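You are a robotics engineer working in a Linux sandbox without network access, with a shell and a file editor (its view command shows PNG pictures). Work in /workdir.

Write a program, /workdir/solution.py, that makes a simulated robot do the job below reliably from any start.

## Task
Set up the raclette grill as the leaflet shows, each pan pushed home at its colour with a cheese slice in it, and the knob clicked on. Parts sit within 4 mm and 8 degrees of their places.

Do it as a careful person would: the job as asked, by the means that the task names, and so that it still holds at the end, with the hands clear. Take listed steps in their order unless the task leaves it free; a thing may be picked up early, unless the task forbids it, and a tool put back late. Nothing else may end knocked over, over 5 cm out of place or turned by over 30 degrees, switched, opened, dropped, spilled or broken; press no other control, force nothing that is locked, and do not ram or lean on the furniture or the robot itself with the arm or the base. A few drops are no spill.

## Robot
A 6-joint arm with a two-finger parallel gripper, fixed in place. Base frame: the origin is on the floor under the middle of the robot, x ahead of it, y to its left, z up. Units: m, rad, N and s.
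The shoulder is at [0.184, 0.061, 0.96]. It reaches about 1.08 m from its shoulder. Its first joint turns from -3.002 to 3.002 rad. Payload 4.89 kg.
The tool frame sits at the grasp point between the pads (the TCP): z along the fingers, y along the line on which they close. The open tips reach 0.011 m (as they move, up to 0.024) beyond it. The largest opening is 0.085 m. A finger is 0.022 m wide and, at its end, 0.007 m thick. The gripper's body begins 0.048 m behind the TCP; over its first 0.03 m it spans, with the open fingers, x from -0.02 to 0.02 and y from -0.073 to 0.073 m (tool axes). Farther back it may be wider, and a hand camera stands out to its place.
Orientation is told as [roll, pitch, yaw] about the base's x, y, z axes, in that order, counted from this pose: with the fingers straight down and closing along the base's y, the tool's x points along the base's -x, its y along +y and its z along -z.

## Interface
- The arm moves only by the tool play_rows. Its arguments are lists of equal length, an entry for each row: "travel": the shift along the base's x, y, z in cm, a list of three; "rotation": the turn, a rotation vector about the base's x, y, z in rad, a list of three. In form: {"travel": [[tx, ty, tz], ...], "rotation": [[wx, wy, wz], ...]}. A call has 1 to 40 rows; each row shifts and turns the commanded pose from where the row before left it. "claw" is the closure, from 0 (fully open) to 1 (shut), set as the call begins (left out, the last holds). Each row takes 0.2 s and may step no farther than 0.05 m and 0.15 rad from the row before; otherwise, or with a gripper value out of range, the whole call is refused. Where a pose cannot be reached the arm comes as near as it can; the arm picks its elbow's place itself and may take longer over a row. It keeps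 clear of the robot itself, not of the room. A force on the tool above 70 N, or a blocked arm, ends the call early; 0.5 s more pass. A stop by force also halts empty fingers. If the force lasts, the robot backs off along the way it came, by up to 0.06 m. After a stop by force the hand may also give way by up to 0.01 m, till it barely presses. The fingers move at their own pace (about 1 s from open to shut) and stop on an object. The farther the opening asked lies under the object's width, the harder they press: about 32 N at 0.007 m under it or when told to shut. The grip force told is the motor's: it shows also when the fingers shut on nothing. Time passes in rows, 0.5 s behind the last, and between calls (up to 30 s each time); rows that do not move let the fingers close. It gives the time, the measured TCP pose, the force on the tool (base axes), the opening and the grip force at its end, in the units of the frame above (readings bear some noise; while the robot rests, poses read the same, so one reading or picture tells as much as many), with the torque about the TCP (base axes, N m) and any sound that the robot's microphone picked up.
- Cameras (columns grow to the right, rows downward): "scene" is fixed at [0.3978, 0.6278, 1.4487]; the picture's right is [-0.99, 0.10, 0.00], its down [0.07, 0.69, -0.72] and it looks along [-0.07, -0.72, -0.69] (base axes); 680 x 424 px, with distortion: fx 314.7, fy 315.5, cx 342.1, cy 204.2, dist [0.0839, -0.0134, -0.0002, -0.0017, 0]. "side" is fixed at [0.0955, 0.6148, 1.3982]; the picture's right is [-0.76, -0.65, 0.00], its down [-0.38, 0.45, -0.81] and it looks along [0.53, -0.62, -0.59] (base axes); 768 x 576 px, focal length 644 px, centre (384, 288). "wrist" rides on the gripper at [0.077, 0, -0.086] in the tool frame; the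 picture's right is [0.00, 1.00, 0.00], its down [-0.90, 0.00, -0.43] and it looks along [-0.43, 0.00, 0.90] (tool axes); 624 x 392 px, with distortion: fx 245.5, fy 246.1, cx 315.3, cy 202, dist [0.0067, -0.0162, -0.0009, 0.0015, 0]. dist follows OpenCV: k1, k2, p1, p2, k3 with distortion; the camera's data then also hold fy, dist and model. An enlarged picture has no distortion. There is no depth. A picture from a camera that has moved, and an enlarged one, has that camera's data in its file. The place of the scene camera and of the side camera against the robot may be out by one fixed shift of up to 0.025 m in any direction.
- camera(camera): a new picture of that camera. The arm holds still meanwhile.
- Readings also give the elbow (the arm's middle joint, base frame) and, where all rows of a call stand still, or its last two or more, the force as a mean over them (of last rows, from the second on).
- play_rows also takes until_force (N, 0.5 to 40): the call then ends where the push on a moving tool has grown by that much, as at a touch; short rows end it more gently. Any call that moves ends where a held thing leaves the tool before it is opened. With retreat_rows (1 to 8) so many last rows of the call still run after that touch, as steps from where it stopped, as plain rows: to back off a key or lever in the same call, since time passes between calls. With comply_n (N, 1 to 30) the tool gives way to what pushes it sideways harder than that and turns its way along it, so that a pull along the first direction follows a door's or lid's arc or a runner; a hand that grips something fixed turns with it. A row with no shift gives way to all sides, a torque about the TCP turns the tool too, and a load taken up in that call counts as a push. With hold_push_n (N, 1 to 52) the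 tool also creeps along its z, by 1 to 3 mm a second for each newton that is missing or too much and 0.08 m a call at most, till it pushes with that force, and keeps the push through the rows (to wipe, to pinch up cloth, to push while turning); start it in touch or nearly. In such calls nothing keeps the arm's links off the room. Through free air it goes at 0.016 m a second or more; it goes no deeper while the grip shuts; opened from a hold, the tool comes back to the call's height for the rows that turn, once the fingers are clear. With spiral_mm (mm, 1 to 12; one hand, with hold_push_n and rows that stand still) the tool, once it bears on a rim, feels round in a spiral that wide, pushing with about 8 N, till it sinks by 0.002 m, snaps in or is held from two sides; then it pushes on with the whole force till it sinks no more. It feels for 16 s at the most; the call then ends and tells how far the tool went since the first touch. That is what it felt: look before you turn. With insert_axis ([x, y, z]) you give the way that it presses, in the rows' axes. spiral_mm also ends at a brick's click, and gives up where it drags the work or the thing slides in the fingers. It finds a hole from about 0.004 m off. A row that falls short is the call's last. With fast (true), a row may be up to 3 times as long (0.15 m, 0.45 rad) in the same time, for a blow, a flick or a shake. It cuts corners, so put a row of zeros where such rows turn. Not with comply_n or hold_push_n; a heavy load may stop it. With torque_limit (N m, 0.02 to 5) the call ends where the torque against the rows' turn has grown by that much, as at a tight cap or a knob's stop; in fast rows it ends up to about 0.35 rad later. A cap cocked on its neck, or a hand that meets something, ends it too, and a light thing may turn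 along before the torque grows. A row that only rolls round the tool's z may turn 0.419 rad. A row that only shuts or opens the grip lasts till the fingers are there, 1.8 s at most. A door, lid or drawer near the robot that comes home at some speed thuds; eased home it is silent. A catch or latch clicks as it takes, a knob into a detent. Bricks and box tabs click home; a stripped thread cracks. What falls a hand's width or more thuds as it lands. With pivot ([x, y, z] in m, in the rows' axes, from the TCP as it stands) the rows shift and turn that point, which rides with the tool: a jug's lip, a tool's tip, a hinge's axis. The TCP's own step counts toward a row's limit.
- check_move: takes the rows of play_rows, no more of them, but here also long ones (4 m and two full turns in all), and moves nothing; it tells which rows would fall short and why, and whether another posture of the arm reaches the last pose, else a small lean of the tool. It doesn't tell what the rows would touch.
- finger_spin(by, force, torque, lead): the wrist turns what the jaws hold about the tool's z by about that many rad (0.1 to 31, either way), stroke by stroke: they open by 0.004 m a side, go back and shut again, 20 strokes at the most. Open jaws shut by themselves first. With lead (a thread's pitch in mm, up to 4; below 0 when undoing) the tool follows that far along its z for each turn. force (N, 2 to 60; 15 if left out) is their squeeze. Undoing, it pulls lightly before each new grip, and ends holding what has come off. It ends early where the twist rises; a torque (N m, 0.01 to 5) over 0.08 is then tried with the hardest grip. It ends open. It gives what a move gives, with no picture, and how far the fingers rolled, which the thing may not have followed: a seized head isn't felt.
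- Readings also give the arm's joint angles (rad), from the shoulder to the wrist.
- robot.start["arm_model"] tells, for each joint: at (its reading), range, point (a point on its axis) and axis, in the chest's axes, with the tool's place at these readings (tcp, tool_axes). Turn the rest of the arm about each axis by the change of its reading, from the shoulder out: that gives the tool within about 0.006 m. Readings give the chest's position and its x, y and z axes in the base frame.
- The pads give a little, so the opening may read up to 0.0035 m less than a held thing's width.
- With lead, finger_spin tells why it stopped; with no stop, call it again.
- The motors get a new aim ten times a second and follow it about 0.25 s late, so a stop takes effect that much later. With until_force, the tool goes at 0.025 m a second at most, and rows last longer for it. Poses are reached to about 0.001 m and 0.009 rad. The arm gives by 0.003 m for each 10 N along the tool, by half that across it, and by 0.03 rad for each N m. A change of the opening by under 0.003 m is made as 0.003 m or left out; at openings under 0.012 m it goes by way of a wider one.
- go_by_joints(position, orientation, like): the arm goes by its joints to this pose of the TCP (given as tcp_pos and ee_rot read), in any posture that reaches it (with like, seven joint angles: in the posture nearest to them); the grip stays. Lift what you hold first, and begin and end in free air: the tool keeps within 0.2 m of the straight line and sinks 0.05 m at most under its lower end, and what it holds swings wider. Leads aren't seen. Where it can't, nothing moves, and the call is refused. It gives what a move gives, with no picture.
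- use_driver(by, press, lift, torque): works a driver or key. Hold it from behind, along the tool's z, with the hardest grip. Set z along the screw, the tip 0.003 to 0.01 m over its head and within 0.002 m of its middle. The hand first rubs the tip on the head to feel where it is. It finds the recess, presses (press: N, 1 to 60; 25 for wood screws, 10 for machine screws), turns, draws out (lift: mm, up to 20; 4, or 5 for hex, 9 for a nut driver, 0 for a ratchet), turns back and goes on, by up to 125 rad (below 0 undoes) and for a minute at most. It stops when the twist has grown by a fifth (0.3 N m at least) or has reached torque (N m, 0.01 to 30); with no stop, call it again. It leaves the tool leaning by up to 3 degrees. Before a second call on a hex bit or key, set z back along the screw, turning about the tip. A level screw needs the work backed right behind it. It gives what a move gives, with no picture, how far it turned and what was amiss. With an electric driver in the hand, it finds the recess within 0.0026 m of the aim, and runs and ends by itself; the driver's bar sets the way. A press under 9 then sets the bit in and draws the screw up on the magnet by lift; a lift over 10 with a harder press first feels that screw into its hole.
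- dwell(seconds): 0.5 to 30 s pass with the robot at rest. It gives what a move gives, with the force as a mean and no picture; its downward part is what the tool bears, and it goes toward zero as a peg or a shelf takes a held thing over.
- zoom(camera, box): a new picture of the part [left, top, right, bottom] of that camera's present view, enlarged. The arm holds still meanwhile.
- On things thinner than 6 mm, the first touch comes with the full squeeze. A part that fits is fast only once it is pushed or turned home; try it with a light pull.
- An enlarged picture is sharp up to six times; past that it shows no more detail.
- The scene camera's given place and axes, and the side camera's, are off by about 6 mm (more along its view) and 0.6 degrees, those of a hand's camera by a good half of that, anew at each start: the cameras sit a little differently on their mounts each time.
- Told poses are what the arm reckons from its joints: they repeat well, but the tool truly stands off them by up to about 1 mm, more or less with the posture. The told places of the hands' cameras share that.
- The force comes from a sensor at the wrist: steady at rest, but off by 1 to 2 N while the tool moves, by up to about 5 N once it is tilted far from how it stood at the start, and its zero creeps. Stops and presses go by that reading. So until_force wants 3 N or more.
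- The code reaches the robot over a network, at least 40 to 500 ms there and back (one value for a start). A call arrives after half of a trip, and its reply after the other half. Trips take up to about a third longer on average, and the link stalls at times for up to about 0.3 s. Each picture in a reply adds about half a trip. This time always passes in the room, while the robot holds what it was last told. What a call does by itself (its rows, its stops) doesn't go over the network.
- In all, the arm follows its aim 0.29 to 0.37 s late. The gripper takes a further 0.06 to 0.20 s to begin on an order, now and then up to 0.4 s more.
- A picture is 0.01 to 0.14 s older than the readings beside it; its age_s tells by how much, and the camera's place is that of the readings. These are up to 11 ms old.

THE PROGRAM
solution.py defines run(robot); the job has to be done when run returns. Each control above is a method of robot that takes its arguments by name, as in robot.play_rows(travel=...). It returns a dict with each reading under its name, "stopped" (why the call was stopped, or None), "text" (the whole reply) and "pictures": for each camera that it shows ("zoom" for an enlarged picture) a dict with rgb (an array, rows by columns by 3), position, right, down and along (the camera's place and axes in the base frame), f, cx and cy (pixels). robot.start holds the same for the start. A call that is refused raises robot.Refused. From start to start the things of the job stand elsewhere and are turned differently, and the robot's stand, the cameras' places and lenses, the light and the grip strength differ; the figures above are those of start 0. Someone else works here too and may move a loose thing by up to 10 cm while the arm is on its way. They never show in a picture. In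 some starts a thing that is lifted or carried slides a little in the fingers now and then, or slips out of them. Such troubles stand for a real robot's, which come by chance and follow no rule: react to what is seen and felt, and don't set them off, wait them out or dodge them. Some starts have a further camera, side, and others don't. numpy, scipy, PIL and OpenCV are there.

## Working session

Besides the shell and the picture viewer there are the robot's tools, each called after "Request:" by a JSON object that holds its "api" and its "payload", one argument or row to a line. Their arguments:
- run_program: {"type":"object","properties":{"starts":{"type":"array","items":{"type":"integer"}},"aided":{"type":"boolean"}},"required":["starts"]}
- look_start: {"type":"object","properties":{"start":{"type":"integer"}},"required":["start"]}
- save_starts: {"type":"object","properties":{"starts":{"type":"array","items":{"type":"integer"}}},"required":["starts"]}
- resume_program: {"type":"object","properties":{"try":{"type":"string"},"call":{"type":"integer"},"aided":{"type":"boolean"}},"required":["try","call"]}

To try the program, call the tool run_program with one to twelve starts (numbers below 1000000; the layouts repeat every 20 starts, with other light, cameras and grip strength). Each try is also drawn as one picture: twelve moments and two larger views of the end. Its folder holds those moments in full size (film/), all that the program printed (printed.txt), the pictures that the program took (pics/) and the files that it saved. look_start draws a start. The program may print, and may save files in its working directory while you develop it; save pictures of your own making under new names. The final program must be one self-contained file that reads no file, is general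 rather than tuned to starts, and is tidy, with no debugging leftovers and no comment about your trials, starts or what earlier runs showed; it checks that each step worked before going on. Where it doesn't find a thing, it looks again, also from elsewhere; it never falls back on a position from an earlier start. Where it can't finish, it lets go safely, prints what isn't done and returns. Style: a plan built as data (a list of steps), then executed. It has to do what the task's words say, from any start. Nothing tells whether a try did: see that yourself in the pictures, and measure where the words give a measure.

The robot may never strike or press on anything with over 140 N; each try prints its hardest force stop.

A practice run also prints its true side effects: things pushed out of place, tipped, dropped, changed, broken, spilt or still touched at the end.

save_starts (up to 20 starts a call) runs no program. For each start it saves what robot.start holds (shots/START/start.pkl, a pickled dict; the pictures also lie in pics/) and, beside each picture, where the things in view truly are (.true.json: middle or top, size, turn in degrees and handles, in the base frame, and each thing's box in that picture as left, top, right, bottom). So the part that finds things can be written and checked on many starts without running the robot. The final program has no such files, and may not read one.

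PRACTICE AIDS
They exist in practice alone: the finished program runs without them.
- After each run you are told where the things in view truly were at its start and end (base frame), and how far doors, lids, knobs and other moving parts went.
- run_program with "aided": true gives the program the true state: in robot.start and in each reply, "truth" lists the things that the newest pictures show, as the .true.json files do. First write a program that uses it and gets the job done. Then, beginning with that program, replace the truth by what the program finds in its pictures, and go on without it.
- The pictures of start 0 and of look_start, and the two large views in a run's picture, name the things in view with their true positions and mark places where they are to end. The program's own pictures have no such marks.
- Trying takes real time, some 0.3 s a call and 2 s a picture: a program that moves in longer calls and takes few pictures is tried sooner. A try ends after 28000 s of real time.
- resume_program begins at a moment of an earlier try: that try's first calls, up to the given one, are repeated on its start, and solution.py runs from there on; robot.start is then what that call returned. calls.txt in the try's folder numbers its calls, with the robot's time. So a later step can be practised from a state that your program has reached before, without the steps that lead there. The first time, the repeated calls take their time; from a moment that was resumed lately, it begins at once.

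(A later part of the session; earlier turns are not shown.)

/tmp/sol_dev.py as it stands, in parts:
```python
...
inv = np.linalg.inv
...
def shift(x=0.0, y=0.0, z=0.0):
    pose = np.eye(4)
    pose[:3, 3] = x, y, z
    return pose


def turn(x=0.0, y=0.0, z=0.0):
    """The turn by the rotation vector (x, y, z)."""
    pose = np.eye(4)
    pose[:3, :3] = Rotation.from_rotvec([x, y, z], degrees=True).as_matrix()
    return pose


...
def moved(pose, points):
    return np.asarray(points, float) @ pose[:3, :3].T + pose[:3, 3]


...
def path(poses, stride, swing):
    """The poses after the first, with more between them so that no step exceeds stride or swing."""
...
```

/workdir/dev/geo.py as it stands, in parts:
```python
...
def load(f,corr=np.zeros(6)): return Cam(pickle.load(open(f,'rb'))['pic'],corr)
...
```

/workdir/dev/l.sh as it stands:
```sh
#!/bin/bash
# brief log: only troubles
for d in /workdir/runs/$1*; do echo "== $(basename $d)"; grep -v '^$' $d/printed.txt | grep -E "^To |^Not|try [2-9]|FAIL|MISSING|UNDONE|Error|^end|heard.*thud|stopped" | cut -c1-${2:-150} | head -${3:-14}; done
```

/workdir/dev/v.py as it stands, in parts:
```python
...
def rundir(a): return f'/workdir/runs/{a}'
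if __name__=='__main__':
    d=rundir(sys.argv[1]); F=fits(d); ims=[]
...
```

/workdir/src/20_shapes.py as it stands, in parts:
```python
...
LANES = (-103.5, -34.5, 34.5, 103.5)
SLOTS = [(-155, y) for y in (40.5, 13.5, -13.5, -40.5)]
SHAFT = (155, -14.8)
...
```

Request:
{"api": "run_program", "payload": {
  "starts": [1,2,3,5,6,10,12,13,14,16,17,19],
  "aided": true
}}

```text
start 1: the program ran to its end; ended at 1357 s after 709 calls; force stops 0; side effects: none; picture: runs/020_start1/film.png
truly, at the start (base frame, m): raclette grill middle [0.468, 0.044, 0.784], turned -88.0 degrees; red raclette pan middle [0.379, 0.325, 0.755], turned 0.0 degrees; yellow raclette pan middle [0.458, 0.325, 0.755], turned 0.0 degrees; green raclette pan middle [0.537, 0.325, 0.755], turned 0.0 degrees; blue raclette pan middle [0.616, 0.325, 0.755], turned 0.0 degrees; raclette slice middle [0.393, 0.447, 0.771], turned -90.0 degrees; raclette slice middle [0.603, 0.447, 0.771], turned -90.0 degrees; raclette slice middle [0.463, 0.447, 0.771], turned -90.0 degrees; raclette slice middle [0.533, 0.447, 0.771], turned -90.0 degrees; ribbed plate middle [0.548, -0.25, 0.76], turned -90.0 degrees; pancake plate middle [0.411, -0.25, 0.76], turned -90.0 degrees; cheese scraper middle [0.562, -0.373, 0.802], turned -90.0 degrees; cheese scraper middle [0.506, -0.373, 0.802], turned -90.0 degrees; cheese scraper middle [0.45, -0.373, 0.802], turned -90.0 degrees; cheese scraper middle [0.394, -0.373, 0.802], turned -90.0 degrees; heat knob middle [0.623, -0.37, 0.756], turned -90.0 degrees
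truly, at the end (base frame, m): raclette grill middle [0.468, 0.044, 0.784], turned -88.0 degrees; red raclette pan middle [0.43, 0.147, 0.769], turned -88.0 degrees; yellow raclette pan middle [0.432, 0.078, 0.769], turned -88.0 degrees; green raclette pan middle [0.434, 0.009, 0.769], turned -87.0 degrees; blue raclette pan middle [0.437, -0.061, 0.769], turned -88.0 degrees; raclette slice middle [0.473, -0.06, 0.768], turned -178.0 degrees; raclette slice middle [0.466, 0.147, 0.768], turned -177.0 degrees; raclette slice middle [0.47, 0.011, 0.768], turned -178.0 degrees; raclette slice middle [0.467, 0.078, 0.768], turned -178.0 degrees; ribbed plate middle [0.466, 0.115, 0.828], turned -88.0 degrees; pancake plate middle [0.471, -0.025, 0.828], turned -88.0 degrees; cheese scraper middle [0.42, 0.197, 0.836], turned 2.0 degrees; cheese scraper middle [0.447, 0.197, 0.836], turned 2.0 degrees; cheese scraper middle [0.474, 0.2, 0.836], turned 2.0 degrees; cheese scraper middle [0.501, 0.199, 0.836], turned 2.0 degrees; heat knob middle [0.459, -0.111, 0.829], turned -88.0 degrees

start 2: the program ran to its end; ended at 1409 s after 844 calls; force stops 0; side effects: none; picture: runs/020_start2/film.png
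truly, at the start (base frame, m): raclette grill middle [0.481, 0.147, 0.784], turned -89.0 degrees; red raclette pan middle [0.379, 0.425, 0.755], turned 0.0 degrees; yellow raclette pan middle [0.458, 0.425, 0.755], turned 0.0 degrees; green raclette pan middle [0.537, 0.425, 0.755], turned 0.0 degrees; blue raclette pan middle [0.616, 0.425, 0.755], turned 0.0 degrees; raclette slice middle [0.393, 0.547, 0.771], turned -90.0 degrees; raclette slice middle [0.603, 0.547, 0.771], turned -90.0 degrees; raclette slice middle [0.463, 0.547, 0.771], turned -90.0 degrees; raclette slice middle [0.533, 0.547, 0.771], turned -90.0 degrees; ribbed plate middle [0.548, -0.15, 0.76], turned -90.0 degrees; pancake plate middle [0.411, -0.15, 0.76], turned -90.0 degrees; cheese scraper middle [0.562, -0.273, 0.802], turned -90.0 degrees; cheese scraper middle [0.506, -0.273, 0.802], turned -90.0 degrees; cheese scraper middle [0.45, -0.273, 0.802], turned -90.0 degrees; cheese scraper middle [0.394, -0.273, 0.802], turned -90.0 degrees; heat knob middle [0.623, -0.27, 0.756], turned -90.0 degrees
truly, at the end (base frame, m): raclette grill middle [0.481, 0.147, 0.784], turned -89.0 degrees; red raclette pan middle [0.443, 0.248, 0.769], turned -89.0 degrees; yellow raclette pan middle [0.446, 0.18, 0.769], turned -89.0 degrees; green raclette pan middle [0.447, 0.111, 0.769], turned -89.0 degrees; blue raclette pan middle [0.448, 0.042, 0.769], turned -89.0 degrees; raclette slice middle [0.482, 0.041, 0.768], turned -180.0 degrees; raclette slice middle [0.477, 0.249, 0.768], turned -178.0 degrees; raclette slice middle [0.481, 0.111, 0.768], turned -178.0 degrees; raclette slice middle [0.48, 0.181, 0.768], turned 179.0 degrees; ribbed plate middle [0.48, 0.217, 0.828],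 turned -89.0 degrees; pancake plate middle [0.483, 0.077, 0.828], turned -89.0 degrees; cheese scraper middle [0.437, 0.3, 0.836], turned 1.0 degrees; cheese scraper middle [0.463, 0.301, 0.836], turned 1.0 degrees; cheese scraper middle [0.49, 0.302, 0.836], turned 1.0 degrees; cheese scraper middle [0.518, 0.302, 0.836], turned 1.0 degrees; heat knob middle [0.469, -0.009, 0.829], turned -91.0 degrees

start 3: the program ran to its end; ended at 1104 s after 649 calls; force stops 0; side effects: none; picture: runs/020_start3/film.png
truly, at the start (base frame, m): raclette grill middle [0.503, 0.04, 0.784], turned -90.0 degrees; red raclette pan middle [0.38, 0.325, 0.755], turned 0.0 degrees; yellow raclette pan middle [0.459, 0.325, 0.755], turned 0.0 degrees; green raclette pan middle [0.538, 0.325, 0.755], turned 0.0 degrees; blue raclette pan middle [0.617, 0.324, 0.755], turned 0.0 degrees; raclette slice middle [0.393, 0.447, 0.771], turned -90.0 degrees; raclette slice middle [0.603, 0.447, 0.771], turned -90.0 degrees; raclette slice middle [0.463, 0.447, 0.771], turned -90.0 degrees; raclette slice middle [0.533, 0.447, 0.771], turned -90.0 degrees; ribbed plate middle [0.548, -0.25, 0.76], turned -90.0 degrees; pancake plate middle [0.409, -0.234, 0.76], turned -176.0 degrees; cheese scraper middle [0.562, -0.373, 0.802], turned -90.0 degrees; cheese scraper middle [0.506, -0.373, 0.802], turned -90.0 degrees; cheese scraper middle [0.45, -0.373, 0.802], turned -90.0 degrees; cheese scraper middle [0.393, -0.373, 0.802], turned -90.0 degrees; heat knob middle [0.623, -0.37, 0.756], turned -90.0 degrees
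truly, at the end (base frame, m): raclette grill middle [0.503, 0.04, 0.784], turned -90.0 degrees; red raclette pan middle [0.468, 0.143, 0.769], turned -90.0 degrees; yellow raclette pan middle [0.469, 0.074, 0.769], turned -90.0 degrees; green raclette pan middle [0.466, 0.005, 0.769], turned -90.0 degrees; blue raclette pan middle [0.468, -0.065, 0.769], turned -90.0 degrees; raclette slice middle [0.503, -0.064, 0.768], turned 179.0 degrees; raclette slice middle [0.503, 0.143, 0.768], turned -180.0 degrees; raclette slice middle [0.501, 0.005, 0.768], turned -179.0 degrees; raclette slice middle [0.504, 0.074, 0.768], turned -179.0 degrees; ribbed plate middle [0.504, 0.11, 0.828], turned -90.0 degrees; pancake plate middle [0.504, -0.03, 0.828], turned -90.0 degrees; cheese scraper middle [0.463, 0.195, 0.836], turned 0.0 degrees; cheese scraper middle [0.49, 0.194, 0.836], turned 0.0 degrees; cheese scraper middle [0.516, 0.194, 0.836], turned 0.0 degrees; cheese scraper middle [0.544, 0.194, 0.836], turned 0.0 degrees; heat knob middle [0.488, -0.115, 0.829], turned -92.0 degrees

start 5: the program ran to its end; ended at 1700 s after 947 calls; force stops 0; side effects: raclette pan1 is still touched; picture: runs/020_start5/film.png
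truly, at the start (base frame, m): raclette grill middle [0.647, 0.099, 0.784], turned -90.0 degrees; red raclette pan middle [0.529, 0.375, 0.755], turned 0.0 degrees; yellow raclette pan middle [0.608, 0.375, 0.755], turned 0.0 degrees; green raclette pan middle [0.687, 0.375, 0.755], turned 0.0 degrees; blue raclette pan middle [0.766, 0.375, 0.755], turned 0.0 degrees; raclette slice middle [0.543, 0.497, 0.771], turned -90.0 degrees; raclette slice middle [0.753, 0.497, 0.771], turned -90.0 degrees; raclette slice middle [0.613, 0.497, 0.771], turned -90.0 degrees; raclette slice middle [0.683, 0.497, 0.771], turned -90.0 degrees; ribbed plate middle [0.697, -0.2, 0.76], turned -89.0 degrees; pancake plate middle [0.56, -0.202, 0.76], turned -89.0 degrees; cheese scraper middle [0.712, -0.323, 0.802], turned -89.0 degrees; cheese scraper middle [0.656, -0.324, 0.802], turned -89.0 degrees; cheese scraper middle [0.6, -0.324, 0.802], turned -89.0 degrees; cheese scraper middle [0.544, -0.325, 0.802], turned -89.0 degrees; heat knob middle [0.773, -0.32, 0.756], turned -89.0 degrees
truly, at the end (base frame, m): raclette grill middle [0.772, 0.081, 0.784], turned -105.0 degrees; red raclette pan middle [0.529, 0.375, 0.755], turned 0.0 degrees; yellow raclette pan middle [0.624, 0.157, 0.789], turned -105.0 degrees; green raclette pan middle [0.704, 0.064, 0.769], turned -105.0 degrees; blue raclette pan middle [0.69, -0.003, 0.769], turned -104.0 degrees; raclette slice middle [0.727, -0.01, 0.768], turned -105.0 degrees; raclette slice middle [0.753, 0.497, 0.771], turned -90.0 degrees; raclette slice middle [0.738, 0.058, 0.768], turned 165.0 degrees; raclette slice middle [0.658, 0.147, 0.787], turned 164.0 degrees; ribbed plate middle [0.697, -0.2, 0.76],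 turned -89.0 degrees; pancake plate middle [0.56, -0.202, 0.76], turned -89.0 degrees; cheese scraper middle [0.712, -0.323, 0.802], turned -89.0 degrees; cheese scraper middle [0.656, -0.324, 0.802], turned -89.0 degrees; cheese scraper middle [0.6, -0.324, 0.802], turned -89.0 degrees; cheese scraper middle [0.544, -0.325, 0.802], turned -89.0 degrees; heat knob middle [0.773, -0.32, 0.756], turned -89.0 degrees

start 6: the program ran to its end; ended at 1701 s after 887 calls; force stops 0; side effects: none; picture: runs/020_start6/film.png
truly, at the start (base frame, m): raclette grill middle [0.676, 0.043, 0.784], turned -89.0 degrees; red raclette pan middle [0.58, 0.325, 0.755], turned 0.0 degrees; yellow raclette pan middle [0.659, 0.324, 0.755], turned 0.0 degrees; green raclette pan middle [0.738, 0.324, 0.755], turned 0.0 degrees; blue raclette pan middle [0.817, 0.324, 0.755], turned 0.0 degrees; raclette slice middle [0.593, 0.447, 0.771], turned -90.0 degrees; raclette slice middle [0.803, 0.447, 0.771], turned -90.0 degrees; raclette slice middle [0.663, 0.447, 0.771], turned -90.0 degrees; raclette slice middle [0.733, 0.447, 0.771], turned -90.0 degrees; ribbed plate middle [0.748, -0.25, 0.76], turned -90.0 degrees; pancake plate middle [0.611, -0.25, 0.76], turned -90.0 degrees; cheese scraper middle [0.762, -0.373, 0.802], turned -90.0 degrees; cheese scraper middle [0.706, -0.373, 0.802], turned -90.0 degrees; cheese scraper middle [0.65, -0.373, 0.802], turned -90.0 degrees; cheese scraper middle [0.594, -0.373, 0.802], turned -90.0 degrees; heat knob middle [0.823, -0.37, 0.756], turned -90.0 degrees
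truly, at the end (base frame, m): raclette grill middle [0.676, 0.043, 0.784], turned -89.0 degrees; red raclette pan middle [0.639, 0.146, 0.769], turned -89.0 degrees; yellow raclette pan middle [0.639, 0.077, 0.769], turned -89.0 degrees; green raclette pan middle [0.642, 0.008, 0.769], turned -89.0 degrees; blue raclette pan middle [0.643, -0.061, 0.769], turned -89.0 degrees; raclette slice middle [0.678, -0.061, 0.768], turned 91.0 degrees; raclette slice middle [0.675, 0.145, 0.768], turned -180.0 degrees; raclette slice middle [0.677, 0.007, 0.768], turned -89.0 degrees; raclette slice middle [0.675, 0.076, 0.768], turned -179.0 degrees; ribbed plate middle [0.676, 0.113, 0.828], turned -89.0 degrees; pancake plate middle [0.678, -0.026, 0.828], turned -89.0 degrees; cheese scraper middle [0.634, 0.197, 0.836], turned 1.0 degrees; cheese scraper middle [0.66, 0.199, 0.836], turned 0.0 degrees; cheese scraper middle [0.687, 0.197, 0.836], turned 1.0 degrees; cheese scraper middle [0.714, 0.2, 0.836], turned 1.0 degrees; heat knob middle [0.664, -0.112, 0.829], turned -91.0 degrees

start 10: the program ran to its end; ended at 1403 s after 745 calls; force stops 0; side effects: none; picture: runs/020_start10/film.png
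truly, at the start (base frame, m): raclette grill middle [0.581, 0.044, 0.784], turned -91.0 degrees; red raclette pan middle [0.479, 0.325, 0.755], turned 0.0 degrees; yellow raclette pan middle [0.558, 0.325, 0.755], turned 0.0 degrees; green raclette pan middle [0.637, 0.325, 0.755], turned 0.0 degrees; blue raclette pan middle [0.716, 0.325, 0.755], turned 0.0 degrees; raclette slice middle [0.493, 0.447, 0.771], turned -90.0 degrees; raclette slice middle [0.703, 0.447, 0.771], turned -90.0 degrees; raclette slice middle [0.563, 0.447, 0.771], turned -90.0 degrees; raclette slice middle [0.633, 0.447, 0.771], turned -90.0 degrees; ribbed plate middle [0.648, -0.25, 0.76], turned -90.0 degrees; pancake plate middle [0.511, -0.25, 0.76], turned -90.0 degrees; cheese scraper middle [0.662, -0.373, 0.802], turned -90.0 degrees; cheese scraper middle [0.606, -0.373, 0.802], turned -90.0 degrees; cheese scraper middle [0.55, -0.373, 0.802], turned -90.0 degrees; cheese scraper middle [0.494, -0.373, 0.802], turned -90.0 degrees; heat knob middle [0.723, -0.37, 0.756], turned -90.0 degrees
truly, at the end (base frame, m): raclette grill middle [0.582, 0.044, 0.784], turned -91.0 degrees; red raclette pan middle [0.548, 0.147, 0.769], turned -91.0 degrees; yellow raclette pan middle [0.547, 0.078, 0.769], turned -91.0 degrees; green raclette pan middle [0.547, 0.009, 0.769], turned -91.0 degrees; blue raclette pan middle [0.545, -0.059, 0.769], turned -91.0 degrees; raclette slice middle [0.579, -0.059, 0.768], turned 178.0 degrees; raclette slice middle [0.583, 0.147, 0.768], turned 178.0 degrees; raclette slice middle [0.582, 0.008, 0.768], turned 179.0 degrees; raclette slice middle [0.582, 0.078, 0.768], turned 179.0 degrees; ribbed plate middle [0.584, 0.115, 0.828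], turned -91.0 degrees; pancake plate middle [0.582, -0.025, 0.828], turned -91.0 degrees; cheese scraper middle [0.544, 0.199, 0.836], turned -1.0 degrees; cheese scraper middle [0.57, 0.199, 0.836], turned -1.0 degrees; cheese scraper middle [0.597, 0.199, 0.836], turned -1.0 degrees; cheese scraper middle [0.624, 0.198, 0.836], turned -1.0 degrees; heat knob middle [0.565, -0.111, 0.829], turned -93.0 degrees

start 12: the program ran to its end; ended at 1433 s after 791 calls; force stops 0; side effects: none; picture: runs/020_start12/film.png
truly, at the start (base frame, m): raclette grill middle [0.503, 0.04, 0.784], turned -90.0 degrees; red raclette pan middle [0.379, 0.325, 0.755], turned 0.0 degrees; yellow raclette pan middle [0.458, 0.325, 0.755], turned 0.0 degrees; green raclette pan middle [0.537, 0.325, 0.755], turned 0.0 degrees; blue raclette pan middle [0.616, 0.325, 0.755], turned 0.0 degrees; raclette slice middle [0.393, 0.447, 0.771], turned -90.0 degrees; raclette slice middle [0.603, 0.447, 0.771], turned -90.0 degrees; raclette slice middle [0.463, 0.447, 0.771], turned -90.0 degrees; raclette slice middle [0.533, 0.447, 0.771], turned -90.0 degrees; ribbed plate middle [0.548, -0.25, 0.76], turned -90.0 degrees; pancake plate middle [0.412, -0.276, 0.76], turned 89.0 degrees; cheese scraper middle [0.562, -0.373, 0.802], turned -90.0 degrees; cheese scraper middle [0.506, -0.373, 0.802], turned -90.0 degrees; cheese scraper middle [0.45, -0.373, 0.802], turned -90.0 degrees; cheese scraper middle [0.394, -0.373, 0.802], turned -90.0 degrees; heat knob middle [0.623, -0.37, 0.756], turned -90.0 degrees
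truly, at the end (base frame, m): raclette grill middle [0.503, 0.04, 0.784], turned -90.0 degrees; red raclette pan middle [0.469, 0.142, 0.769], turned -90.0 degrees; yellow raclette pan middle [0.469, 0.074, 0.769], turned -90.0 degrees; green raclette pan middle [0.468, 0.005, 0.769], turned -90.0 degrees; blue raclette pan middle [0.469, -0.063, 0.769], turned -90.0 degrees; raclette slice middle [0.503, -0.064, 0.768], turned -179.0 degrees; raclette slice middle [0.504, 0.142, 0.768], turned 180.0 degrees; raclette slice middle [0.503, 0.004, 0.768], turned 179.0 degrees; raclette slice middle [0.504, 0.075, 0.768], turned 180.0 degrees; ribbed plate middle [0.504, 0.111, 0.828], turned -90.0 degrees; pancake plate middle [0.504, -0.031, 0.828], turned -90.0 degrees; cheese scraper middle [0.462, 0.195, 0.836], turned 0.0 degrees; cheese scraper middle [0.49, 0.195, 0.836], turned -1.0 degrees; cheese scraper middle [0.516, 0.194, 0.836], turned 0.0 degrees; cheese scraper middle [0.543, 0.195, 0.836], turned 1.0 degrees; heat knob middle [0.488, -0.115, 0.829], turned -90.0 degrees

start 13: the program ran to its end; ended at 1405 s after 797 calls; force stops 0; side effects: none; picture: runs/020_start13/film.png
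truly, at the start (base frame, m): raclette grill middle [0.603, -0.01, 0.784], turned -90.0 degrees; red raclette pan middle [0.48, 0.272, 0.755], turned 0.0 degrees; yellow raclette pan middle [0.559, 0.272, 0.755], turned 0.0 degrees; green raclette pan middle [0.638, 0.272, 0.755], turned 0.0 degrees; blue raclette pan middle [0.717, 0.272, 0.755], turned 0.0 degrees; raclette slice middle [0.493, 0.394, 0.771], turned -90.0 degrees; raclette slice middle [0.703, 0.395, 0.771], turned -90.0 degrees; raclette slice middle [0.563, 0.394, 0.771], turned -90.0 degrees; raclette slice middle [0.633, 0.394, 0.771], turned -90.0 degrees; ribbed plate middle [0.648, -0.3, 0.76], turned -90.0 degrees; pancake plate middle [0.511, -0.3, 0.76], turned -90.0 degrees; cheese scraper middle [0.662, -0.423, 0.802], turned -90.0 degrees; cheese scraper middle [0.606, -0.423, 0.802], turned -90.0 degrees; cheese scraper middle [0.55, -0.423, 0.802], turned -90.0 degrees; cheese scraper middle [0.494, -0.423, 0.802], turned -90.0 degrees; heat knob middle [0.723, -0.42, 0.756], turned -90.0 degrees
truly, at the end (base frame, m): raclette grill middle [0.603, -0.01, 0.784], turned -90.0 degrees; red raclette pan middle [0.567, 0.093, 0.769], turned -90.0 degrees; yellow raclette pan middle [0.566, 0.025, 0.769], turned -90.0 degrees; green raclette pan middle [0.567, -0.044, 0.769], turned -90.0 degrees; blue raclette pan middle [0.567, -0.113, 0.769], turned -90.0 degrees; raclette slice middle [0.601, -0.113, 0.768], turned 179.0 degrees; raclette slice middle [0.602, 0.093, 0.768], turned -180.0 degrees; raclette slice middle [0.602, -0.044, 0.768], turned 179.0 degrees; raclette slice middle [0.601, 0.026, 0.768], turned 180.0 degrees; ribbed plate middle [0.604, 0.06, 0.828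], turned -90.0 degrees; pancake plate middle [0.603, -0.079, 0.828], turned -90.0 degrees; cheese scraper middle [0.562, 0.145, 0.836], turned 0.0 degrees; cheese scraper middle [0.589, 0.144, 0.836], turned 0.0 degrees; cheese scraper middle [0.615, 0.144, 0.836], turned 0.0 degrees; cheese scraper middle [0.643, 0.144, 0.836], turned 0.0 degrees; heat knob middle [0.587, -0.165, 0.829], turned -82.0 degrees

start 14: the program ran to its end; ended at 1555 s after 783 calls; force stops 0; side effects: none; picture: runs/020_start14/film.png
truly, at the start (base frame, m): raclette grill middle [0.542, 0.092, 0.784], turned -89.0 degrees; red raclette pan middle [0.43, 0.375, 0.755], turned 0.0 degrees; yellow raclette pan middle [0.509, 0.375, 0.755], turned 0.0 degrees; green raclette pan middle [0.588, 0.375, 0.755], turned 0.0 degrees; blue raclette pan middle [0.667, 0.375, 0.755], turned 0.0 degrees; raclette slice middle [0.443, 0.497, 0.771], turned -90.0 degrees; raclette slice middle [0.653, 0.497, 0.771], turned -90.0 degrees; raclette slice middle [0.513, 0.497, 0.771], turned -90.0 degrees; raclette slice middle [0.583, 0.497, 0.771], turned -90.0 degrees; ribbed plate middle [0.582, -0.197, 0.76], turned -90.0 degrees; pancake plate middle [0.445, -0.198, 0.76], turned -89.0 degrees; cheese scraper middle [0.599, -0.32, 0.802], turned -89.0 degrees; cheese scraper middle [0.543, -0.32, 0.802], turned -89.0 degrees; cheese scraper middle [0.487, -0.321, 0.802], turned -90.0 degrees; cheese scraper middle [0.431, -0.321, 0.802], turned -90.0 degrees; heat knob middle [0.675, -0.322, 0.756], turned 176.0 degrees
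truly, at the end (base frame, m): raclette grill middle [0.542, 0.092, 0.784], turned -89.0 degrees; red raclette pan middle [0.506, 0.197, 0.769], turned -89.0 degrees; yellow raclette pan middle [0.507, 0.128, 0.769], turned -89.0 degrees; green raclette pan middle [0.509, 0.059, 0.769], turned -90.0 degrees; blue raclette pan middle [0.508, -0.011, 0.769], turned -89.0 degrees; raclette slice middle [0.543, -0.011, 0.768], turned -179.0 degrees; raclette slice middle [0.542, 0.197, 0.768], turned -179.0 degrees; raclette slice middle [0.544, 0.062, 0.768], turned -179.0 degrees; raclette slice middle [0.543, 0.127, 0.768], turned -180.0 degrees; ribbed plate middle [0.542, 0.163, 0.828], turned -89.0 degrees; pancake plate middle [0.544, 0.023, 0.828], turned -89.0 degrees; cheese scraper middle [0.5, 0.245, 0.836], turned 1.0 degrees; cheese scraper middle [0.526, 0.248, 0.836], turned 1.0 degrees; cheese scraper middle [0.554, 0.247, 0.836], turned 1.0 degrees; cheese scraper middle [0.58, 0.246, 0.836], turned 1.0 degrees; heat knob middle [0.529, -0.063, 0.829], turned 177.0 degrees

start 16: the program ran to its end; ended at 1322 s after 750 calls; force stops 0; side effects: none; picture: runs/020_start16/film.png
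truly, at the start (base frame, m): raclette grill middle [0.696, 0.043, 0.784], turned -93.0 degrees; red raclette pan middle [0.58, 0.325, 0.755], turned 0.0 degrees; yellow raclette pan middle [0.659, 0.324, 0.755], turned 0.0 degrees; green raclette pan middle [0.738, 0.324, 0.755], turned 0.0 degrees; blue raclette pan middle [0.817, 0.324, 0.755], turned 0.0 degrees; raclette slice middle [0.593, 0.447, 0.771], turned -90.0 degrees; raclette slice middle [0.803, 0.447, 0.771], turned -90.0 degrees; raclette slice middle [0.663, 0.447, 0.771], turned -90.0 degrees; raclette slice middle [0.733, 0.447, 0.771], turned -90.0 degrees; ribbed plate middle [0.748, -0.25, 0.76], turned -90.0 degrees; pancake plate middle [0.611, -0.25, 0.76], turned -90.0 degrees; cheese scraper middle [0.762, -0.373, 0.802], turned -90.0 degrees; cheese scraper middle [0.706, -0.373, 0.802], turned -90.0 degrees; cheese scraper middle [0.65, -0.373, 0.802], turned -90.0 degrees; cheese scraper middle [0.594, -0.373, 0.802], turned -90.0 degrees; heat knob middle [0.823, -0.37, 0.756], turned -90.0 degrees
truly, at the end (base frame, m): raclette grill middle [0.696, 0.043, 0.784], turned -93.0 degrees; red raclette pan middle [0.667, 0.148, 0.769], turned -93.0 degrees; yellow raclette pan middle [0.663, 0.078, 0.769], turned -93.0 degrees; green raclette pan middle [0.658, 0.011, 0.769], turned -93.0 degrees; blue raclette pan middle [0.657, -0.059, 0.769], turned -93.0 degrees; raclette slice middle [0.691, -0.061, 0.768], turned 87.0 degrees; raclette slice middle [0.7, 0.145, 0.768], turned 178.0 degrees; raclette slice middle [0.694, 0.008, 0.768], turned -92.0 degrees; raclette slice middle [0.698, 0.075, 0.768], turned 177.0 degrees; ribbed plate middle [0.701, 0.114, 0.828], turned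 -93.0 degrees; pancake plate middle [0.694, -0.026, 0.828], turned -93.0 degrees; cheese scraper middle [0.662, 0.199, 0.836], turned -3.0 degrees; cheese scraper middle [0.689, 0.198, 0.836], turned -3.0 degrees; cheese scraper middle [0.716, 0.197, 0.836], turned -3.0 degrees; cheese scraper middle [0.743, 0.196, 0.836], turned -3.0 degrees; heat knob middle [0.674, -0.111, 0.829], turned -94.0 degrees

start 17: the program ran to its end; ended at 1231 s after 690 calls; force stops 0; side effects: none; picture: runs/020_start17/film.png
truly, at the start (base frame, m): raclette grill middle [0.645, 0.1, 0.784], turned -93.0 degrees; red raclette pan middle [0.529, 0.375, 0.755], turned 0.0 degrees; yellow raclette pan middle [0.608, 0.375, 0.755], turned 0.0 degrees; green raclette pan middle [0.687, 0.375, 0.755], turned 0.0 degrees; blue raclette pan middle [0.766, 0.375, 0.755], turned 0.0 degrees; raclette slice middle [0.543, 0.497, 0.771], turned -90.0 degrees; raclette slice middle [0.753, 0.497, 0.771], turned -90.0 degrees; raclette slice middle [0.613, 0.497, 0.771], turned -90.0 degrees; raclette slice middle [0.683, 0.497, 0.771], turned -90.0 degrees; ribbed plate middle [0.698, -0.2, 0.76], turned -90.0 degrees; pancake plate middle [0.561, -0.2, 0.76], turned -90.0 degrees; cheese scraper middle [0.712, -0.323, 0.802], turned -90.0 degrees; cheese scraper middle [0.656, -0.323, 0.802], turned -90.0 degrees; cheese scraper middle [0.6, -0.323, 0.802], turned -90.0 degrees; cheese scraper middle [0.544, -0.323, 0.802], turned -90.0 degrees; heat knob middle [0.773, -0.32, 0.756], turned -90.0 degrees
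truly, at the end (base frame, m): raclette grill middle [0.645, 0.1, 0.784], turned -93.0 degrees; red raclette pan middle [0.615, 0.206, 0.769], turned -93.0 degrees; yellow raclette pan middle [0.612, 0.137, 0.769], turned -93.0 degrees; green raclette pan middle [0.609, 0.068, 0.769], turned -93.0 degrees; blue raclette pan middle [0.604, -0.001, 0.769], turned -93.0 degrees; raclette slice middle [0.639, -0.004, 0.768], turned -94.0 degrees; raclette slice middle [0.65, 0.203, 0.768], turned 177.0 degrees; raclette slice middle [0.644, 0.066, 0.768], turned 176.0 degrees; raclette slice middle [0.646, 0.134, 0.768], turned 178.0 degrees; ribbed plate middle [0.649, 0.171, 0.828], turned -93.0 degrees; pancake plate middle [0.643, 0.031, 0.828], turned -93.0 degrees; cheese scraper middle [0.612, 0.258, 0.836], turned -4.0 degrees; cheese scraper middle [0.64, 0.256, 0.836], turned -3.0 degrees; cheese scraper middle [0.665, 0.254, 0.836], turned -3.0 degrees; cheese scraper middle [0.694, 0.253, 0.836], turned -3.0 degrees; heat knob middle [0.622, -0.054, 0.829], turned -93.0 degrees

start 19: the program ran to its end; ended at 1378 s after 691 calls; force stops 0; side effects: none; picture: runs/020_start19/film.png
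truly, at the start (base frame, m): raclette grill middle [0.553, 0.09, 0.784], turned -90.0 degrees; red raclette pan middle [0.43, 0.375, 0.755], turned 0.0 degrees; yellow raclette pan middle [0.509, 0.375, 0.755], turned 0.0 degrees; green raclette pan middle [0.588, 0.375, 0.755], turned 0.0 degrees; blue raclette pan middle [0.667, 0.374, 0.755], turned 0.0 degrees; raclette slice middle [0.443, 0.497, 0.771], turned -90.0 degrees; raclette slice middle [0.653, 0.497, 0.771], turned -90.0 degrees; raclette slice middle [0.513, 0.497, 0.771], turned -90.0 degrees; raclette slice middle [0.583, 0.497, 0.771], turned -90.0 degrees; ribbed plate middle [0.598, -0.2, 0.76], turned -90.0 degrees; pancake plate middle [0.461, -0.2, 0.76], turned -90.0 degrees; cheese scraper middle [0.612, -0.323, 0.802], turned -90.0 degrees; cheese scraper middle [0.556, -0.323, 0.802], turned -90.0 degrees; cheese scraper middle [0.5, -0.323, 0.802], turned -90.0 degrees; cheese scraper middle [0.444, -0.323, 0.802], turned -90.0 degrees; heat knob middle [0.673, -0.32, 0.756], turned -90.0 degrees
truly, at the end (base frame, m): raclette grill middle [0.553, 0.09, 0.784], turned -90.0 degrees; red raclette pan middle [0.519, 0.193, 0.769], turned -90.0 degrees; yellow raclette pan middle [0.519, 0.123, 0.769], turned -90.0 degrees; green raclette pan middle [0.519, 0.055, 0.769], turned -90.0 degrees; blue raclette pan middle [0.519, -0.015, 0.769], turned -90.0 degrees; raclette slice middle [0.554, -0.016, 0.768], turned 180.0 degrees; raclette slice middle [0.555, 0.192, 0.768], turned -179.0 degrees; raclette slice middle [0.555, 0.054, 0.768], turned 179.0 degrees; raclette slice middle [0.554, 0.122, 0.768], turned 180.0 degrees; ribbed plate middle [0.554, 0.161, 0.828], turned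 -90.0 degrees; pancake plate middle [0.554, 0.021, 0.828], turned -90.0 degrees; cheese scraper middle [0.514, 0.244, 0.836], turned 0.0 degrees; cheese scraper middle [0.539, 0.245, 0.836], turned 0.0 degrees; cheese scraper middle [0.567, 0.245, 0.836], turned 0.0 degrees; cheese scraper middle [0.593, 0.244, 0.836], turned 0.0 degrees; heat knob middle [0.538, -0.065, 0.829], turned -91.0 degrees
```

```bash
cd /workdir; ls runs/020_start1 | grep -v '^v[0-9]'; dev/l.sh 020 170 16
```

```text
calls.txt
film
film.png
fits.pk
pics
printed.txt
solution.py
== 020_start1
    UNDONE [-0.1  2.9  0. ] [-0.   0.  -0.2]
[700s] push the red pan home try 2
To push the red pan home: there is no way to grip the red pan.
    UNDONE [-0.1  2.9  0. ] [-0.   0.  -0.2]
[721s] push the red pan home try 3
To push the red pan home: there is no way to grip the red pan.
    UNDONE [-0.1  2.9  0. ] [-0.   0.  -0.2]
[739s] push the red pan home try 4
To push the red pan home: there is no way to grip the red pan.
    UNDONE [-0.1  2.9  0. ] [-0.   0.  -0.2]
[756s] push the red pan home try 5
To push the red pan home: there is no way to grip the red pan.
    UNDONE [-0.1  2.9  0. ] [-0.   0.  -0.2]
[773s] push the red pan home try 6
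To push the red pan home: there is no way to grip the red pan.
    UNDONE [-0.1  2.9  0. ] [-0.   0.  -0.2]
== 020_start10
      ! 288s stopped stopped in row 1: the held thing left the tool; the commanded pose is now the measured one [552.  447.4 800.2]
      ! 290s stopped stopped in row 3: the held thing left the tool; the commanded pose is now the measured one [551.8 447.3 806.8]
    FAIL holds slice v[29] sup 0.10(max 0.47) d [0. 0. 0.] [ 0.  0. -0.] err [-10.6   1.5  43.6] yaw -4.2 tilt 24.8/10
To lay a slice in the green pan: the cheese slice is no longer in the fingers.
    FAIL holds slice v[30] sup 0.10(max 0.46) d [0. 0. 0.] [ 0.  0. -0.] err [-10.6   1.6  43.6] yaw -4.2 tilt 24.8/10
    UNDONE [-2.  -0.1 47.8] [  0.1 -24.8   0. ]
[315s] lay a slice in the green pan try 2
    FAIL study slice v[31, 32] sup 0.09(max 0.36) d [0. 0. 0.] [-0.  0.  0.] err [-10.6   1.6  43.6] yaw -4.2 tilt 24.8/10
    FAIL study slice v[33, 34] sup 0.05(max 0.20) d [0. 0. 0.] [-0.  0.  0.] err [-10.6   1.6  43.6] yaw -4.2 tilt 24.8/10
      ! 390s stopped stopped in row 1: the held thing left the tool; the commanded pose is now the measured one [661.  359.3 781.9]
    UNDONE [-2.4  4.2  0. ] [ 0. -0. -0.]
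[863s] set the ribbed plate on try 2
    UNDONE [-2.4  4.3  0. ] [ 0. -0. -0.]
[927s] set the ribbed plate on try 3
      ! 1108s stopped stopped in row 5: it sank and bears again, or is held from two sides; the commanded pose is now the measured one [ 565.6 -110.3  852.6]
end 1403.0 cpu 123.841138381 
== 020_start12
      ! 280s stopped stopped in row 1: the held thing left the tool; the commanded pose is now the measured one [453.4 447.1 799.5]
    UNDONE [2.2 2.5 0.4] [ 0.4 -6.2  0. ]
[395s] push the green pan home try 2
To push the green pan home: there is no way to grip the green pan.
    UNDONE [2.2 2.5 0.4] [ 0.4 -6.2  0. ]
[419s] push the green pan home try 3
To push the green pan home: there is no way to grip the green pan.
    UNDONE [2.2 2.5 0.4] [ 0.4 -6.2  0. ]
[438s] push the green pan home try 4
To push the green pan home: there is no way to grip the green pan.
    UNDONE [2.2 2.5 0.4] [ 0.4 -6.2  0. ]
[458s] push the green pan home try 5
To push the green pan home: there is no way to grip the green pan.
    UNDONE [2.2 2.5 0.4] [ 0.4 -6.2  0. ]
[478s] push the green pan home try 6
To push the green pan home: there is no way to grip the green pan.
== 020_start13
To lay a slice in the yellow pan: the fingers missed the cheese slice.
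    UNDONE [78.  87.8 20.9] [  0.3 -90.    0.3]
[406s] lay a slice in the yellow pan try 2
To lay a slice in the yellow pan: the fingers missed the cheese slice.
    UNDONE [77.8 87.8 21. ] [  0.1 -90.    0.1]
[436s] lay a slice in the yellow pan try 3
      ! 464s stopped stopped in row 1: the held thing left the tool; the commanded pose is now the measured one [622.4 393.5 800.3]
    UNDONE [-0.8  1.7 -0.4] [-1.   2.9  0.1]
[703s] push the red pan home try 2
      ! 873s stopped stopped in row 4: the held thing left the tool; the commanded pose is now the measured one [ 556.7 -300.5  882.2]
To set the pancake plate on: it slipped out of the fingers.
    UNDONE [221.6 -90.4  33.2] [-0.1 -0.   0.2]
[879s] set the pancake plate on try 2
    FAIL study pancake v[77, 78] sup 0.12(max 0.18) d [0. 0. 0.] [-0. -0. -0.] err [-17.6  -8.8 101.1] yaw 3.1 tilt 0.1/0
    FAIL study pancake v[79, 80] sup 0.14(max 0.20) d [0. 0. 0.] [-0. -0. -0.] err [-17.6  -8.8 101.1] yaw 3.1 tilt 0.1/0
To click the knob on: the fingers missed the knob.
== 020_start14
    FAIL study slice v[36, 37] sup 0.40(max 0.45) d [0. 0. 0.] [-0. -0. -0.] err [ 1.1  1.3 -0.6] yaw 1.4 tilt 23.8/0
    UNDONE [3.7 2.1 0.6] [ -1.3 -23.3   1.1]
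[432s] lay a slice in the green pan try 2
To lay a slice in the green pan: there is no way to grip the cheese slice.
    UNDONE [-0.9  1.6  1.2] [ 0.7 25.1 -0.3]
[456s] lay a slice in the green pan try 3
To lay a slice in the green pan: there is no way to grip the cheese slice.
    UNDONE [-0.9  1.6  1.2] [ 0.7 25.1 -0.3]
[458s] lay a slice in the green pan try 4
To lay a slice in the green pan: there is no way to grip the cheese slice.
    UNDONE [-0.9  1.6  1.2] [ 0.7 25.1 -0.3]
[460s] lay a slice in the green pan try 5
To lay a slice in the green pan: there is no way to grip the cheese slice.
    UNDONE [-0.9  1.6  1.2] [ 0.7 25.1 -0.3]
[463s] lay a slice in the green pan try 6
To lay a slice in the green pan: there is no way to grip the cheese slice.
== 020_start16
    FAIL holds slice v[17] sup 0.08(max 0.09) d [0. 0. 0.] [ 0.  0. -0.] err [ 15.6 -84.2  29.6] yaw -0.4 tilt 24.7/90
To lay a slice in the blue pan: the cheese slice is no longer in the fingers.
    FAIL holds slice v[18] sup 0.08(max 0.09) d [0. 0. 0.] [ 0.  0. -0.] err [ 15.6 -84.2  29.6] yaw -0.4 tilt 24.7/90
    UNDONE [ 1.3  1.2 47.4] [-24.7   0.2   0.3]
[155s] lay a slice in the blue pan try 2
    FAIL study slice v[19, 20] sup 0.02(max 0.07) d [0. 0. 0.] [ 0. -0. -0.] err [ 15.6 -84.2  29.6] yaw -0.4 tilt 24.7/90
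    FAIL study slice v[21, 22] sup 0.01(max 0.04) d [0. 0. 0.] [ 0. -0. -0.] err [ 15.6 -84.2  29.6] yaw -0.4 tilt 24.7/90
    FAIL study slice v[29, 30] sup 0.11(max 0.40) d [0. 0. 0.] [ 0. -0. -0.] err [  52.4 -345.3   -6.4] yaw -3.2 tilt 90.0/90
    UNDONE [-1.4  2.4  1.3] [ 1.6 -0.9 -0.4]
[873s] set the ribbed plate on try 2
      ! 1043s stopped stopped in row 5: it sank and bears again, or is held from two sides; the commanded pose is now the measured one [ 675.1 -109.8  852. ]
end 1322.1 cpu 138.970344559 
== 020_start17
      ! 274s stopped stopped in row 1: the held thing left the tool; the commanded pose is now the measured one [602.8 497.4 800.6]
      ! 407s stopped stopped in row 1: the held thing left the tool; the commanded pose is now the measured one [673.9 495.8 800.9]
    UNDONE [-1.4  3.   0.6] [ 1.9 -0.8 -0.3]
[717s] set the ribbed plate on try 2
      ! 884s stopped stopped in row 5: it sank and bears again, or is held from two sides; the commanded pose is now the measured one [622.7 -54.1 852.6]
end 1231.2 cpu 118.575772064 
== 020_start19
    UNDONE [1.2 3.  0. ] [0.  0.  0.1]
[420s] push the green pan home try 2
    UNDONE [-0.9  4.5 -0.7] [0.7 0.2 0.1]
[869s] set the ribbed plate on try 2
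      ! 1058s stopped stopped in row 5: it sank and bears again, or is held from two sides; the commanded pose is now the measured one [539.3 -65.8 851.4]
end 1378.2 cpu 85.473182776 
== 020_start2
      ! 252s stopped stopped in row 1: the held thing left the tool; the commanded pose is now the measured one [452.6 546.5 799.8]
To lay a slice in the yellow pan: the fingers missed the cheese slice.
    UNDONE [77.8 87.6 20.9] [  0.1 -90.    0.1]
[384s] lay a slice in the yellow pan try 2
    FAIL holds slice v[42] sup 0.11(max 0.22) d [0. 0. 0.] [-0.  0. -0.] err [-17.4 -14.8  39.2] yaw 4.7 tilt 25.4/0
To lay a slice in the yellow pan: the cheese slice is no longer in the fingers.
    FAIL holds slice v[43] sup 0.11(max 0.22) d [0. 0. 0.] [0. 0. 0.] err [-17.4 -14.8  39.2] yaw 4.7 tilt 25.4/0
    UNDONE [-1.8  0.6 47.4] [ -0.3 -25.4   0. ]
[430s] lay a slice in the yellow pan try 3
    FAIL study slice v[44, 45] sup 0.10(max 0.26) d [0. 0. 0.] [-0.  0. -0.] err [-17.4 -14.8  39.2] yaw 4.7 tilt 25.4/0
    FAIL study slice v[46, 47] sup 0.05(max 0.34) d [0. 0. 0.] [-0.  0. -0.] err [-17.4 -14.8  39.2] yaw 4.7 tilt 25.4/0
      ! 501s stopped stopped in row 1: the held thing left the tool; the commanded pose is now the measured one [493.9 470.7 782. ]
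    FAIL holds slice v[53] sup 0.20(max 0.32) d [0. 0. 0.] [-0.  0.  0.] err [-18.5   1.4  42.2] yaw -3.0 tilt 24.8/12
To lay a slice in the yellow pan: the cheese slice is no longer in the fingers.
    FAIL holds slice v[54] sup 0.20(max 0.32) d [0. 0. 0.] [ 0.  0. -0.] err [-18.5   1.4  42.2] yaw -3.0 tilt 24.8/12
    UNDONE [-0.8 -0.3 47.4] [  0.2 -24.8   0.2]
== 020_start3
    UNDONE [-1.   2.4  1.6] [ 1.1 -0.7 -0.4]
[674s] set the ribbed plate on try 2
      ! 836s stopped stopped in row 5: it sank and bears again, or is held from two sides; the commanded pose is now the measured one [ 488.  -114.7  852.6]
end 1103.7 cpu 113.221691267 
== 020_start5
To lay a slice in the blue pan: the arm fell short.
    UNDONE [-221.1   84.7   21. ] [  0.5 -90.    0.5]
[165s] lay a slice in the blue pan try 2
    FAIL study grill v[25, 26] sup 0.18(max 0.25) d [0. 0. 0.] [0. 0. 0.] err [-89.7  13.8  -0.3] yaw 15.5 tilt 0.0/0
    FAIL study grill v[27, 28] sup 0.15(max 0.19) d [0. 0. 0.] [0. 0. 0.] err [-89.7  13.8  -0.3] yaw 15.5 tilt 0.0/0
To push the blue pan home: the blue pan does not go in.
    UNDONE [-389.8  -16.9  -13.8] [  0.    0.  106.3]
[398s] lay a slice in the blue pan try 3
[413s] push the blue pan home try 2
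    FAIL study grill v[46, 47] sup 0.43(max 0.43) d [0. 0. 0.] [-0. -0.  0.] err [-22.9   6.5  -0.4] yaw 0.0 tilt 0.0/0
    FAIL study slice v[46, 47] sup 0.31(max 0.43) d [0. 0. 0.] [-0. -0.  0.] err [ 0.4 -1.3 -0.7] yaw 0.9 tilt 23.1/0
    UNDONE [3.6 1.6 0.7] [ -0.7 -22.6   0.7]
[496s] lay a slice in the blue pan try 4
To lay a slice in the blue pan: there is no way to grip the cheese slice.
    UNDONE [ -1.2   6.6 -10. ] [ 0.9 -2.9 -0.6]
[535s] lay a slice in the blue pan try 5
== 020_start6
      ! 433s stopped stopped in row 1: the held thing left the tool; the commanded pose is now the measured one [723.8 446.5 800.2]
    FAIL put yellow v[40] sup 0.25(max 0.27) d [0. 0. 0.] [ 0. -0. -0.] err [-88.   -5.5   0.7] yaw -2.5 tilt 0.0/0
To lay a slice in the yellow pan: the yellow pan is not where it was.
    UNDONE [69.4 87.4 32. ] [-0.2 90.   0.2]
[465s] lay a slice in the yellow pan try 2
    FAIL study yellow v[42, 43] sup 0.00(max 0.02) d [0. 0. 0.] [ 0. -0. -0.] err [-88.   -5.5   0.7] yaw -2.5 tilt 0.0/0
    FAIL study yellow v[44, 45] sup 0.00(max 0.01) d [0. 0. 0.] [ 0. -0. -0.] err [-88.   -5.5   0.7] yaw -2.5 tilt 0.0/0
    FAIL study slice v[51, 52] sup 0.06(max 0.19) d [0. 0. 0.] [ 0. -0. -0.] err [27.5 -0.4 24.7] yaw -0.2 tilt 90.0/160
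    FAIL study slice v[53, 54] sup 0.06(max 0.21) d [0. 0. 0.] [ 0. -0. -0.] err [27.5 -0.4 24.7] yaw -0.2 tilt 90.0/160
    UNDONE [-0.6  2.6  0.7] [ 0.1  0.2 -0. ]
[888s] push the red pan home try 2
    UNDONE [-2.   2.1  1.6] [ 1.6 -0.8 -0.5]
[1039s] set the ribbed plate on try 2
To set the ribbed plate on: the ribbed plate is stuck.
    UNDONE [-1.1  3.8  1.6] [ 1.6 -0.8  0.1]
[1073s] set the ribbed plate on try 3
```

```bash
cd /workdir; cat > dev/fin.py <<'E'
"""true end errors in the grill frame, from the last truth seen (aided runs)"""
from v import *
def last_truth(d):
    fs=sorted(glob.glob(d+'/v*.pk')); T={}
    for f in fs[-2:]:
        for t in pickle.load(open(f,'rb'))['truth'] or []: T[(t['name'],tuple(t['centre']))]=t
    return list(T.values())
def report(T):
    g=[t for t in T if 'grill' in t['name']][0]; G=shift(*1000*np.array(g['centre']))@turn(z=g['yaw'])@shift(z=-44); o={}
    goals={'pan':[(x,-36,29) for x in LANES],'slice':[(x,-0.7,28) for x in LANES],'plate':[(-69,0,88),(69,0,88)],'scraper':[(*s,96) for s in SLOTS],'knob':[(*SHAFT,89)]}
    for t in T:
        k=t['name'].split()[-1]
        if k in goals:
            p=moved(inv(G),1000*np.array(t['centre'])); e=min((p-q for q in goals[k]),key=norm); o.setdefault(k,[]).append((p[0],p[1],e))
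    return ' '.join(k[:3]+' '+' '.join(f'({e[0]:.0f},{e[1]:.0f}'+(f',{e[2]:.0f}' if abs(e[2])>.6 else '')+')' for *_,e in sorted(v,key=lambda x:(round(x[0]/30),x[1]))) for k,v in sorted(o.items()))
if __name__=='__main__':
    for d in sorted(glob.glob(f'/workdir/runs/{sys.argv[1]}*')):
        try: print(d.split('/')[-1][4:], report(last_truth(d)).replace('-0,','0,').replace('-0)','0)'))
        except Exception as e: print(d,e)
E
cd dev; export OMP_NUM_THREADS=1; python fin.py 020; grep -h "move 1/4N" ../runs/020*/printed.txt | awk '{print $3}' | sort | uniq -c;  grep -h "move 1/4N" ../runs/020_start{1,12,19}/printed.txt | cut -c1-110; python -c "
import json;d=json.load(open('/workdir/start0/pics/000_scene.true.json')) if __import__('os').path.exists('/workdir/start0/pics/000_scene.true.json') else None; print(str(d)[:600])"; ls ../start0/pics ../shots | head -40
```

```text
start1 kno (0,0) pan (-1,2) (-1,1) (-1,1) (0,1) pla (-2,0) (0,1) scr (0,-2) (1,-2) (-1,-2) (1,-2) sli (0,2) (0,1) (-1,2) (1,2)
start10 kno (0,1) pan (1,0) (1,0) (1,2) (0,1) pla (-2,1) (0,1) scr (1,0) (0,-1) (0,-1) (0,-1) sli (0,0) (1,0) (1,1) (0,-1)
start12 kno (0,0) pan (2,2) (0,2) (0,1) (0,2) pla (-2,1) (2,1) scr (0,0) (0,1) (1,0) (0,0) sli (2,2) (0,2) (2,1) (0,1)
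start13 kno (0,-1) pan (0,0) (-1,-1) (-1,0) (0,0) pla (-1,1) (0,0) scr (0,0) (1,0) (1,-2) (1,0) sli (0,0) (-2,-1) (0,0) (0,-1)
start14 kno (0,-1) pan (-2,2) (-2,2) (-2,2) (-1,0) pla (-2,1) (0,1) scr (1,1) (-1,0) (0,1) (2,0) sli (-1,3) (0,2) (-4,2) (0,0)
start16 kno (0,1) pan (0,2) (1,1) (-1,0) (0,2) pla (-2,1) (0,2) scr (1,-2) (1,-2) (0,-2) (0,-2) sli (1,-1) (2,1) (1,1) (1,1)
start17 kno (0,0) pan (-1,0) (-1,1) (-1,2) (0,0) pla (-2,0) (0,2) scr (-1,-1) (-1,0) (0,-2) (0,0) sli (0,0) (0,0) (0,1) (1,0)
start19 kno (0,0) pan (0,2) (1,2) (0,2) (1,2) pla (-2,1) (0,1) scr (1,2) (0,0) (0,0) (1,0) sli (1,3) (2,2) (1,3) (2,2)
start2 kno (1,0) pan (2,0) (1,2) (1,1) (1,1) pla (-1,0) (1,1) scr (1,-1) (1,-2) (0,-2) (1,-1) sli (1,-2) (0,0) (1,0) (3,0)
start3 kno (0,0) pan (0,1) (0,2) (0,-1) (1,1) pla (-1,1) (1,1) scr (0,1) (1,1) (1,0) (1,0) sli (0,1) (0,2) (0,-1) (0,1)
start5 kno (232,120,-73) pan (-118,-275,-14) (-1,-126,20) (0,-25) (-1,-21) pla (222,0,-68) (259,-132,-68) scr (576,6,-34) (561,6,-34) (606,-75,-34) (591,-21,-34) sli (-293,-125,3) (0,-126,20) (1,-125,20) (-3,-26) (-4,-19)
start6 kno (0,0) pan (0,1) (0,0) (0,1) (0,1) pla (-1,1) (0,1) scr (0,1) (0,2,54) (-1,0) (1,0) (-1,0) sli (1,1) (1,0) (2,1) (1,1)
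      2 TOUCH
     50 free
    move 1/4N free short [-0.3 -0.5 -0.1] F [-1.7, 0.4, -2.0] op 16.1 g 31.6
    move 1/4N TOUCH short [-0.1  0.1 -0.3] F [-0.7, -0.5, -1.3] op 16.1 g 32.4
    move 1/4N free short [ 0.5  0.3 -0.2] F [-0.3, 0.3, -1.6] op 16.1 g 32.0
    move 1/4N free short [ 0.7 -0.1 -0.1] F [-1.0, -0.6, -2.0] op 16.1 g 31.7
    move 1/4N free short [ 0.9  0.7 -0.1] F [-0.4, -0.9, -0.9] op 16.1 g 42.7
    move 1/4N free short [ 0.  -0.4  0.5] F [-0.5, -1.2, -1.3] op 16.1 g 42.6
    move 1/4N free short [ 0.3 -0.2 -0.4] F [-1.4, -0.7, -0.6] op 16.1 g 43.1
    move 1/4N free short [ 0.4 -0.4  0.3] F [-1.5, -0.1, -2.0] op 16.1 g 42.7
    move 1/4N free short [ 0.7 -0.8 -0.1] F [-0.2, 0.8, -1.6] op 16.1 g 42.1
    move 1/4N free short [ 0.6 -0.5  0.7] F [-0.2, -0.9, -1.5] op 16.0 g 36.4
    move 1/4N free short [-0.1 -0.8  0.3] F [-1.0, -0.8, -1.5] op 16.0 g 36.5
    move 1/4N free short [ 1.1  0.3 -0.3] F [-0.2, -0.5, -0.5] op 16.0 g 37.2
    move 1/4N free short [ 0.1 -0.4  0.2] F [-0.1, -0.2, -0.8] op 16.0 g 36.8
    move 1/4N free short [-0.6 -0.  -0.4] F [-0.5, -0.9, 0.3] op 16.0 g 36.8
None
../shots:
0
1
10
11
12
13
14
15
16
17
18
19
2
3
4
5
6
7
8
9

../start0/pics:
000_scene.json
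000_scene.png
000_side.json
000_side.png
000_wrist.json
000_wrist.png
```

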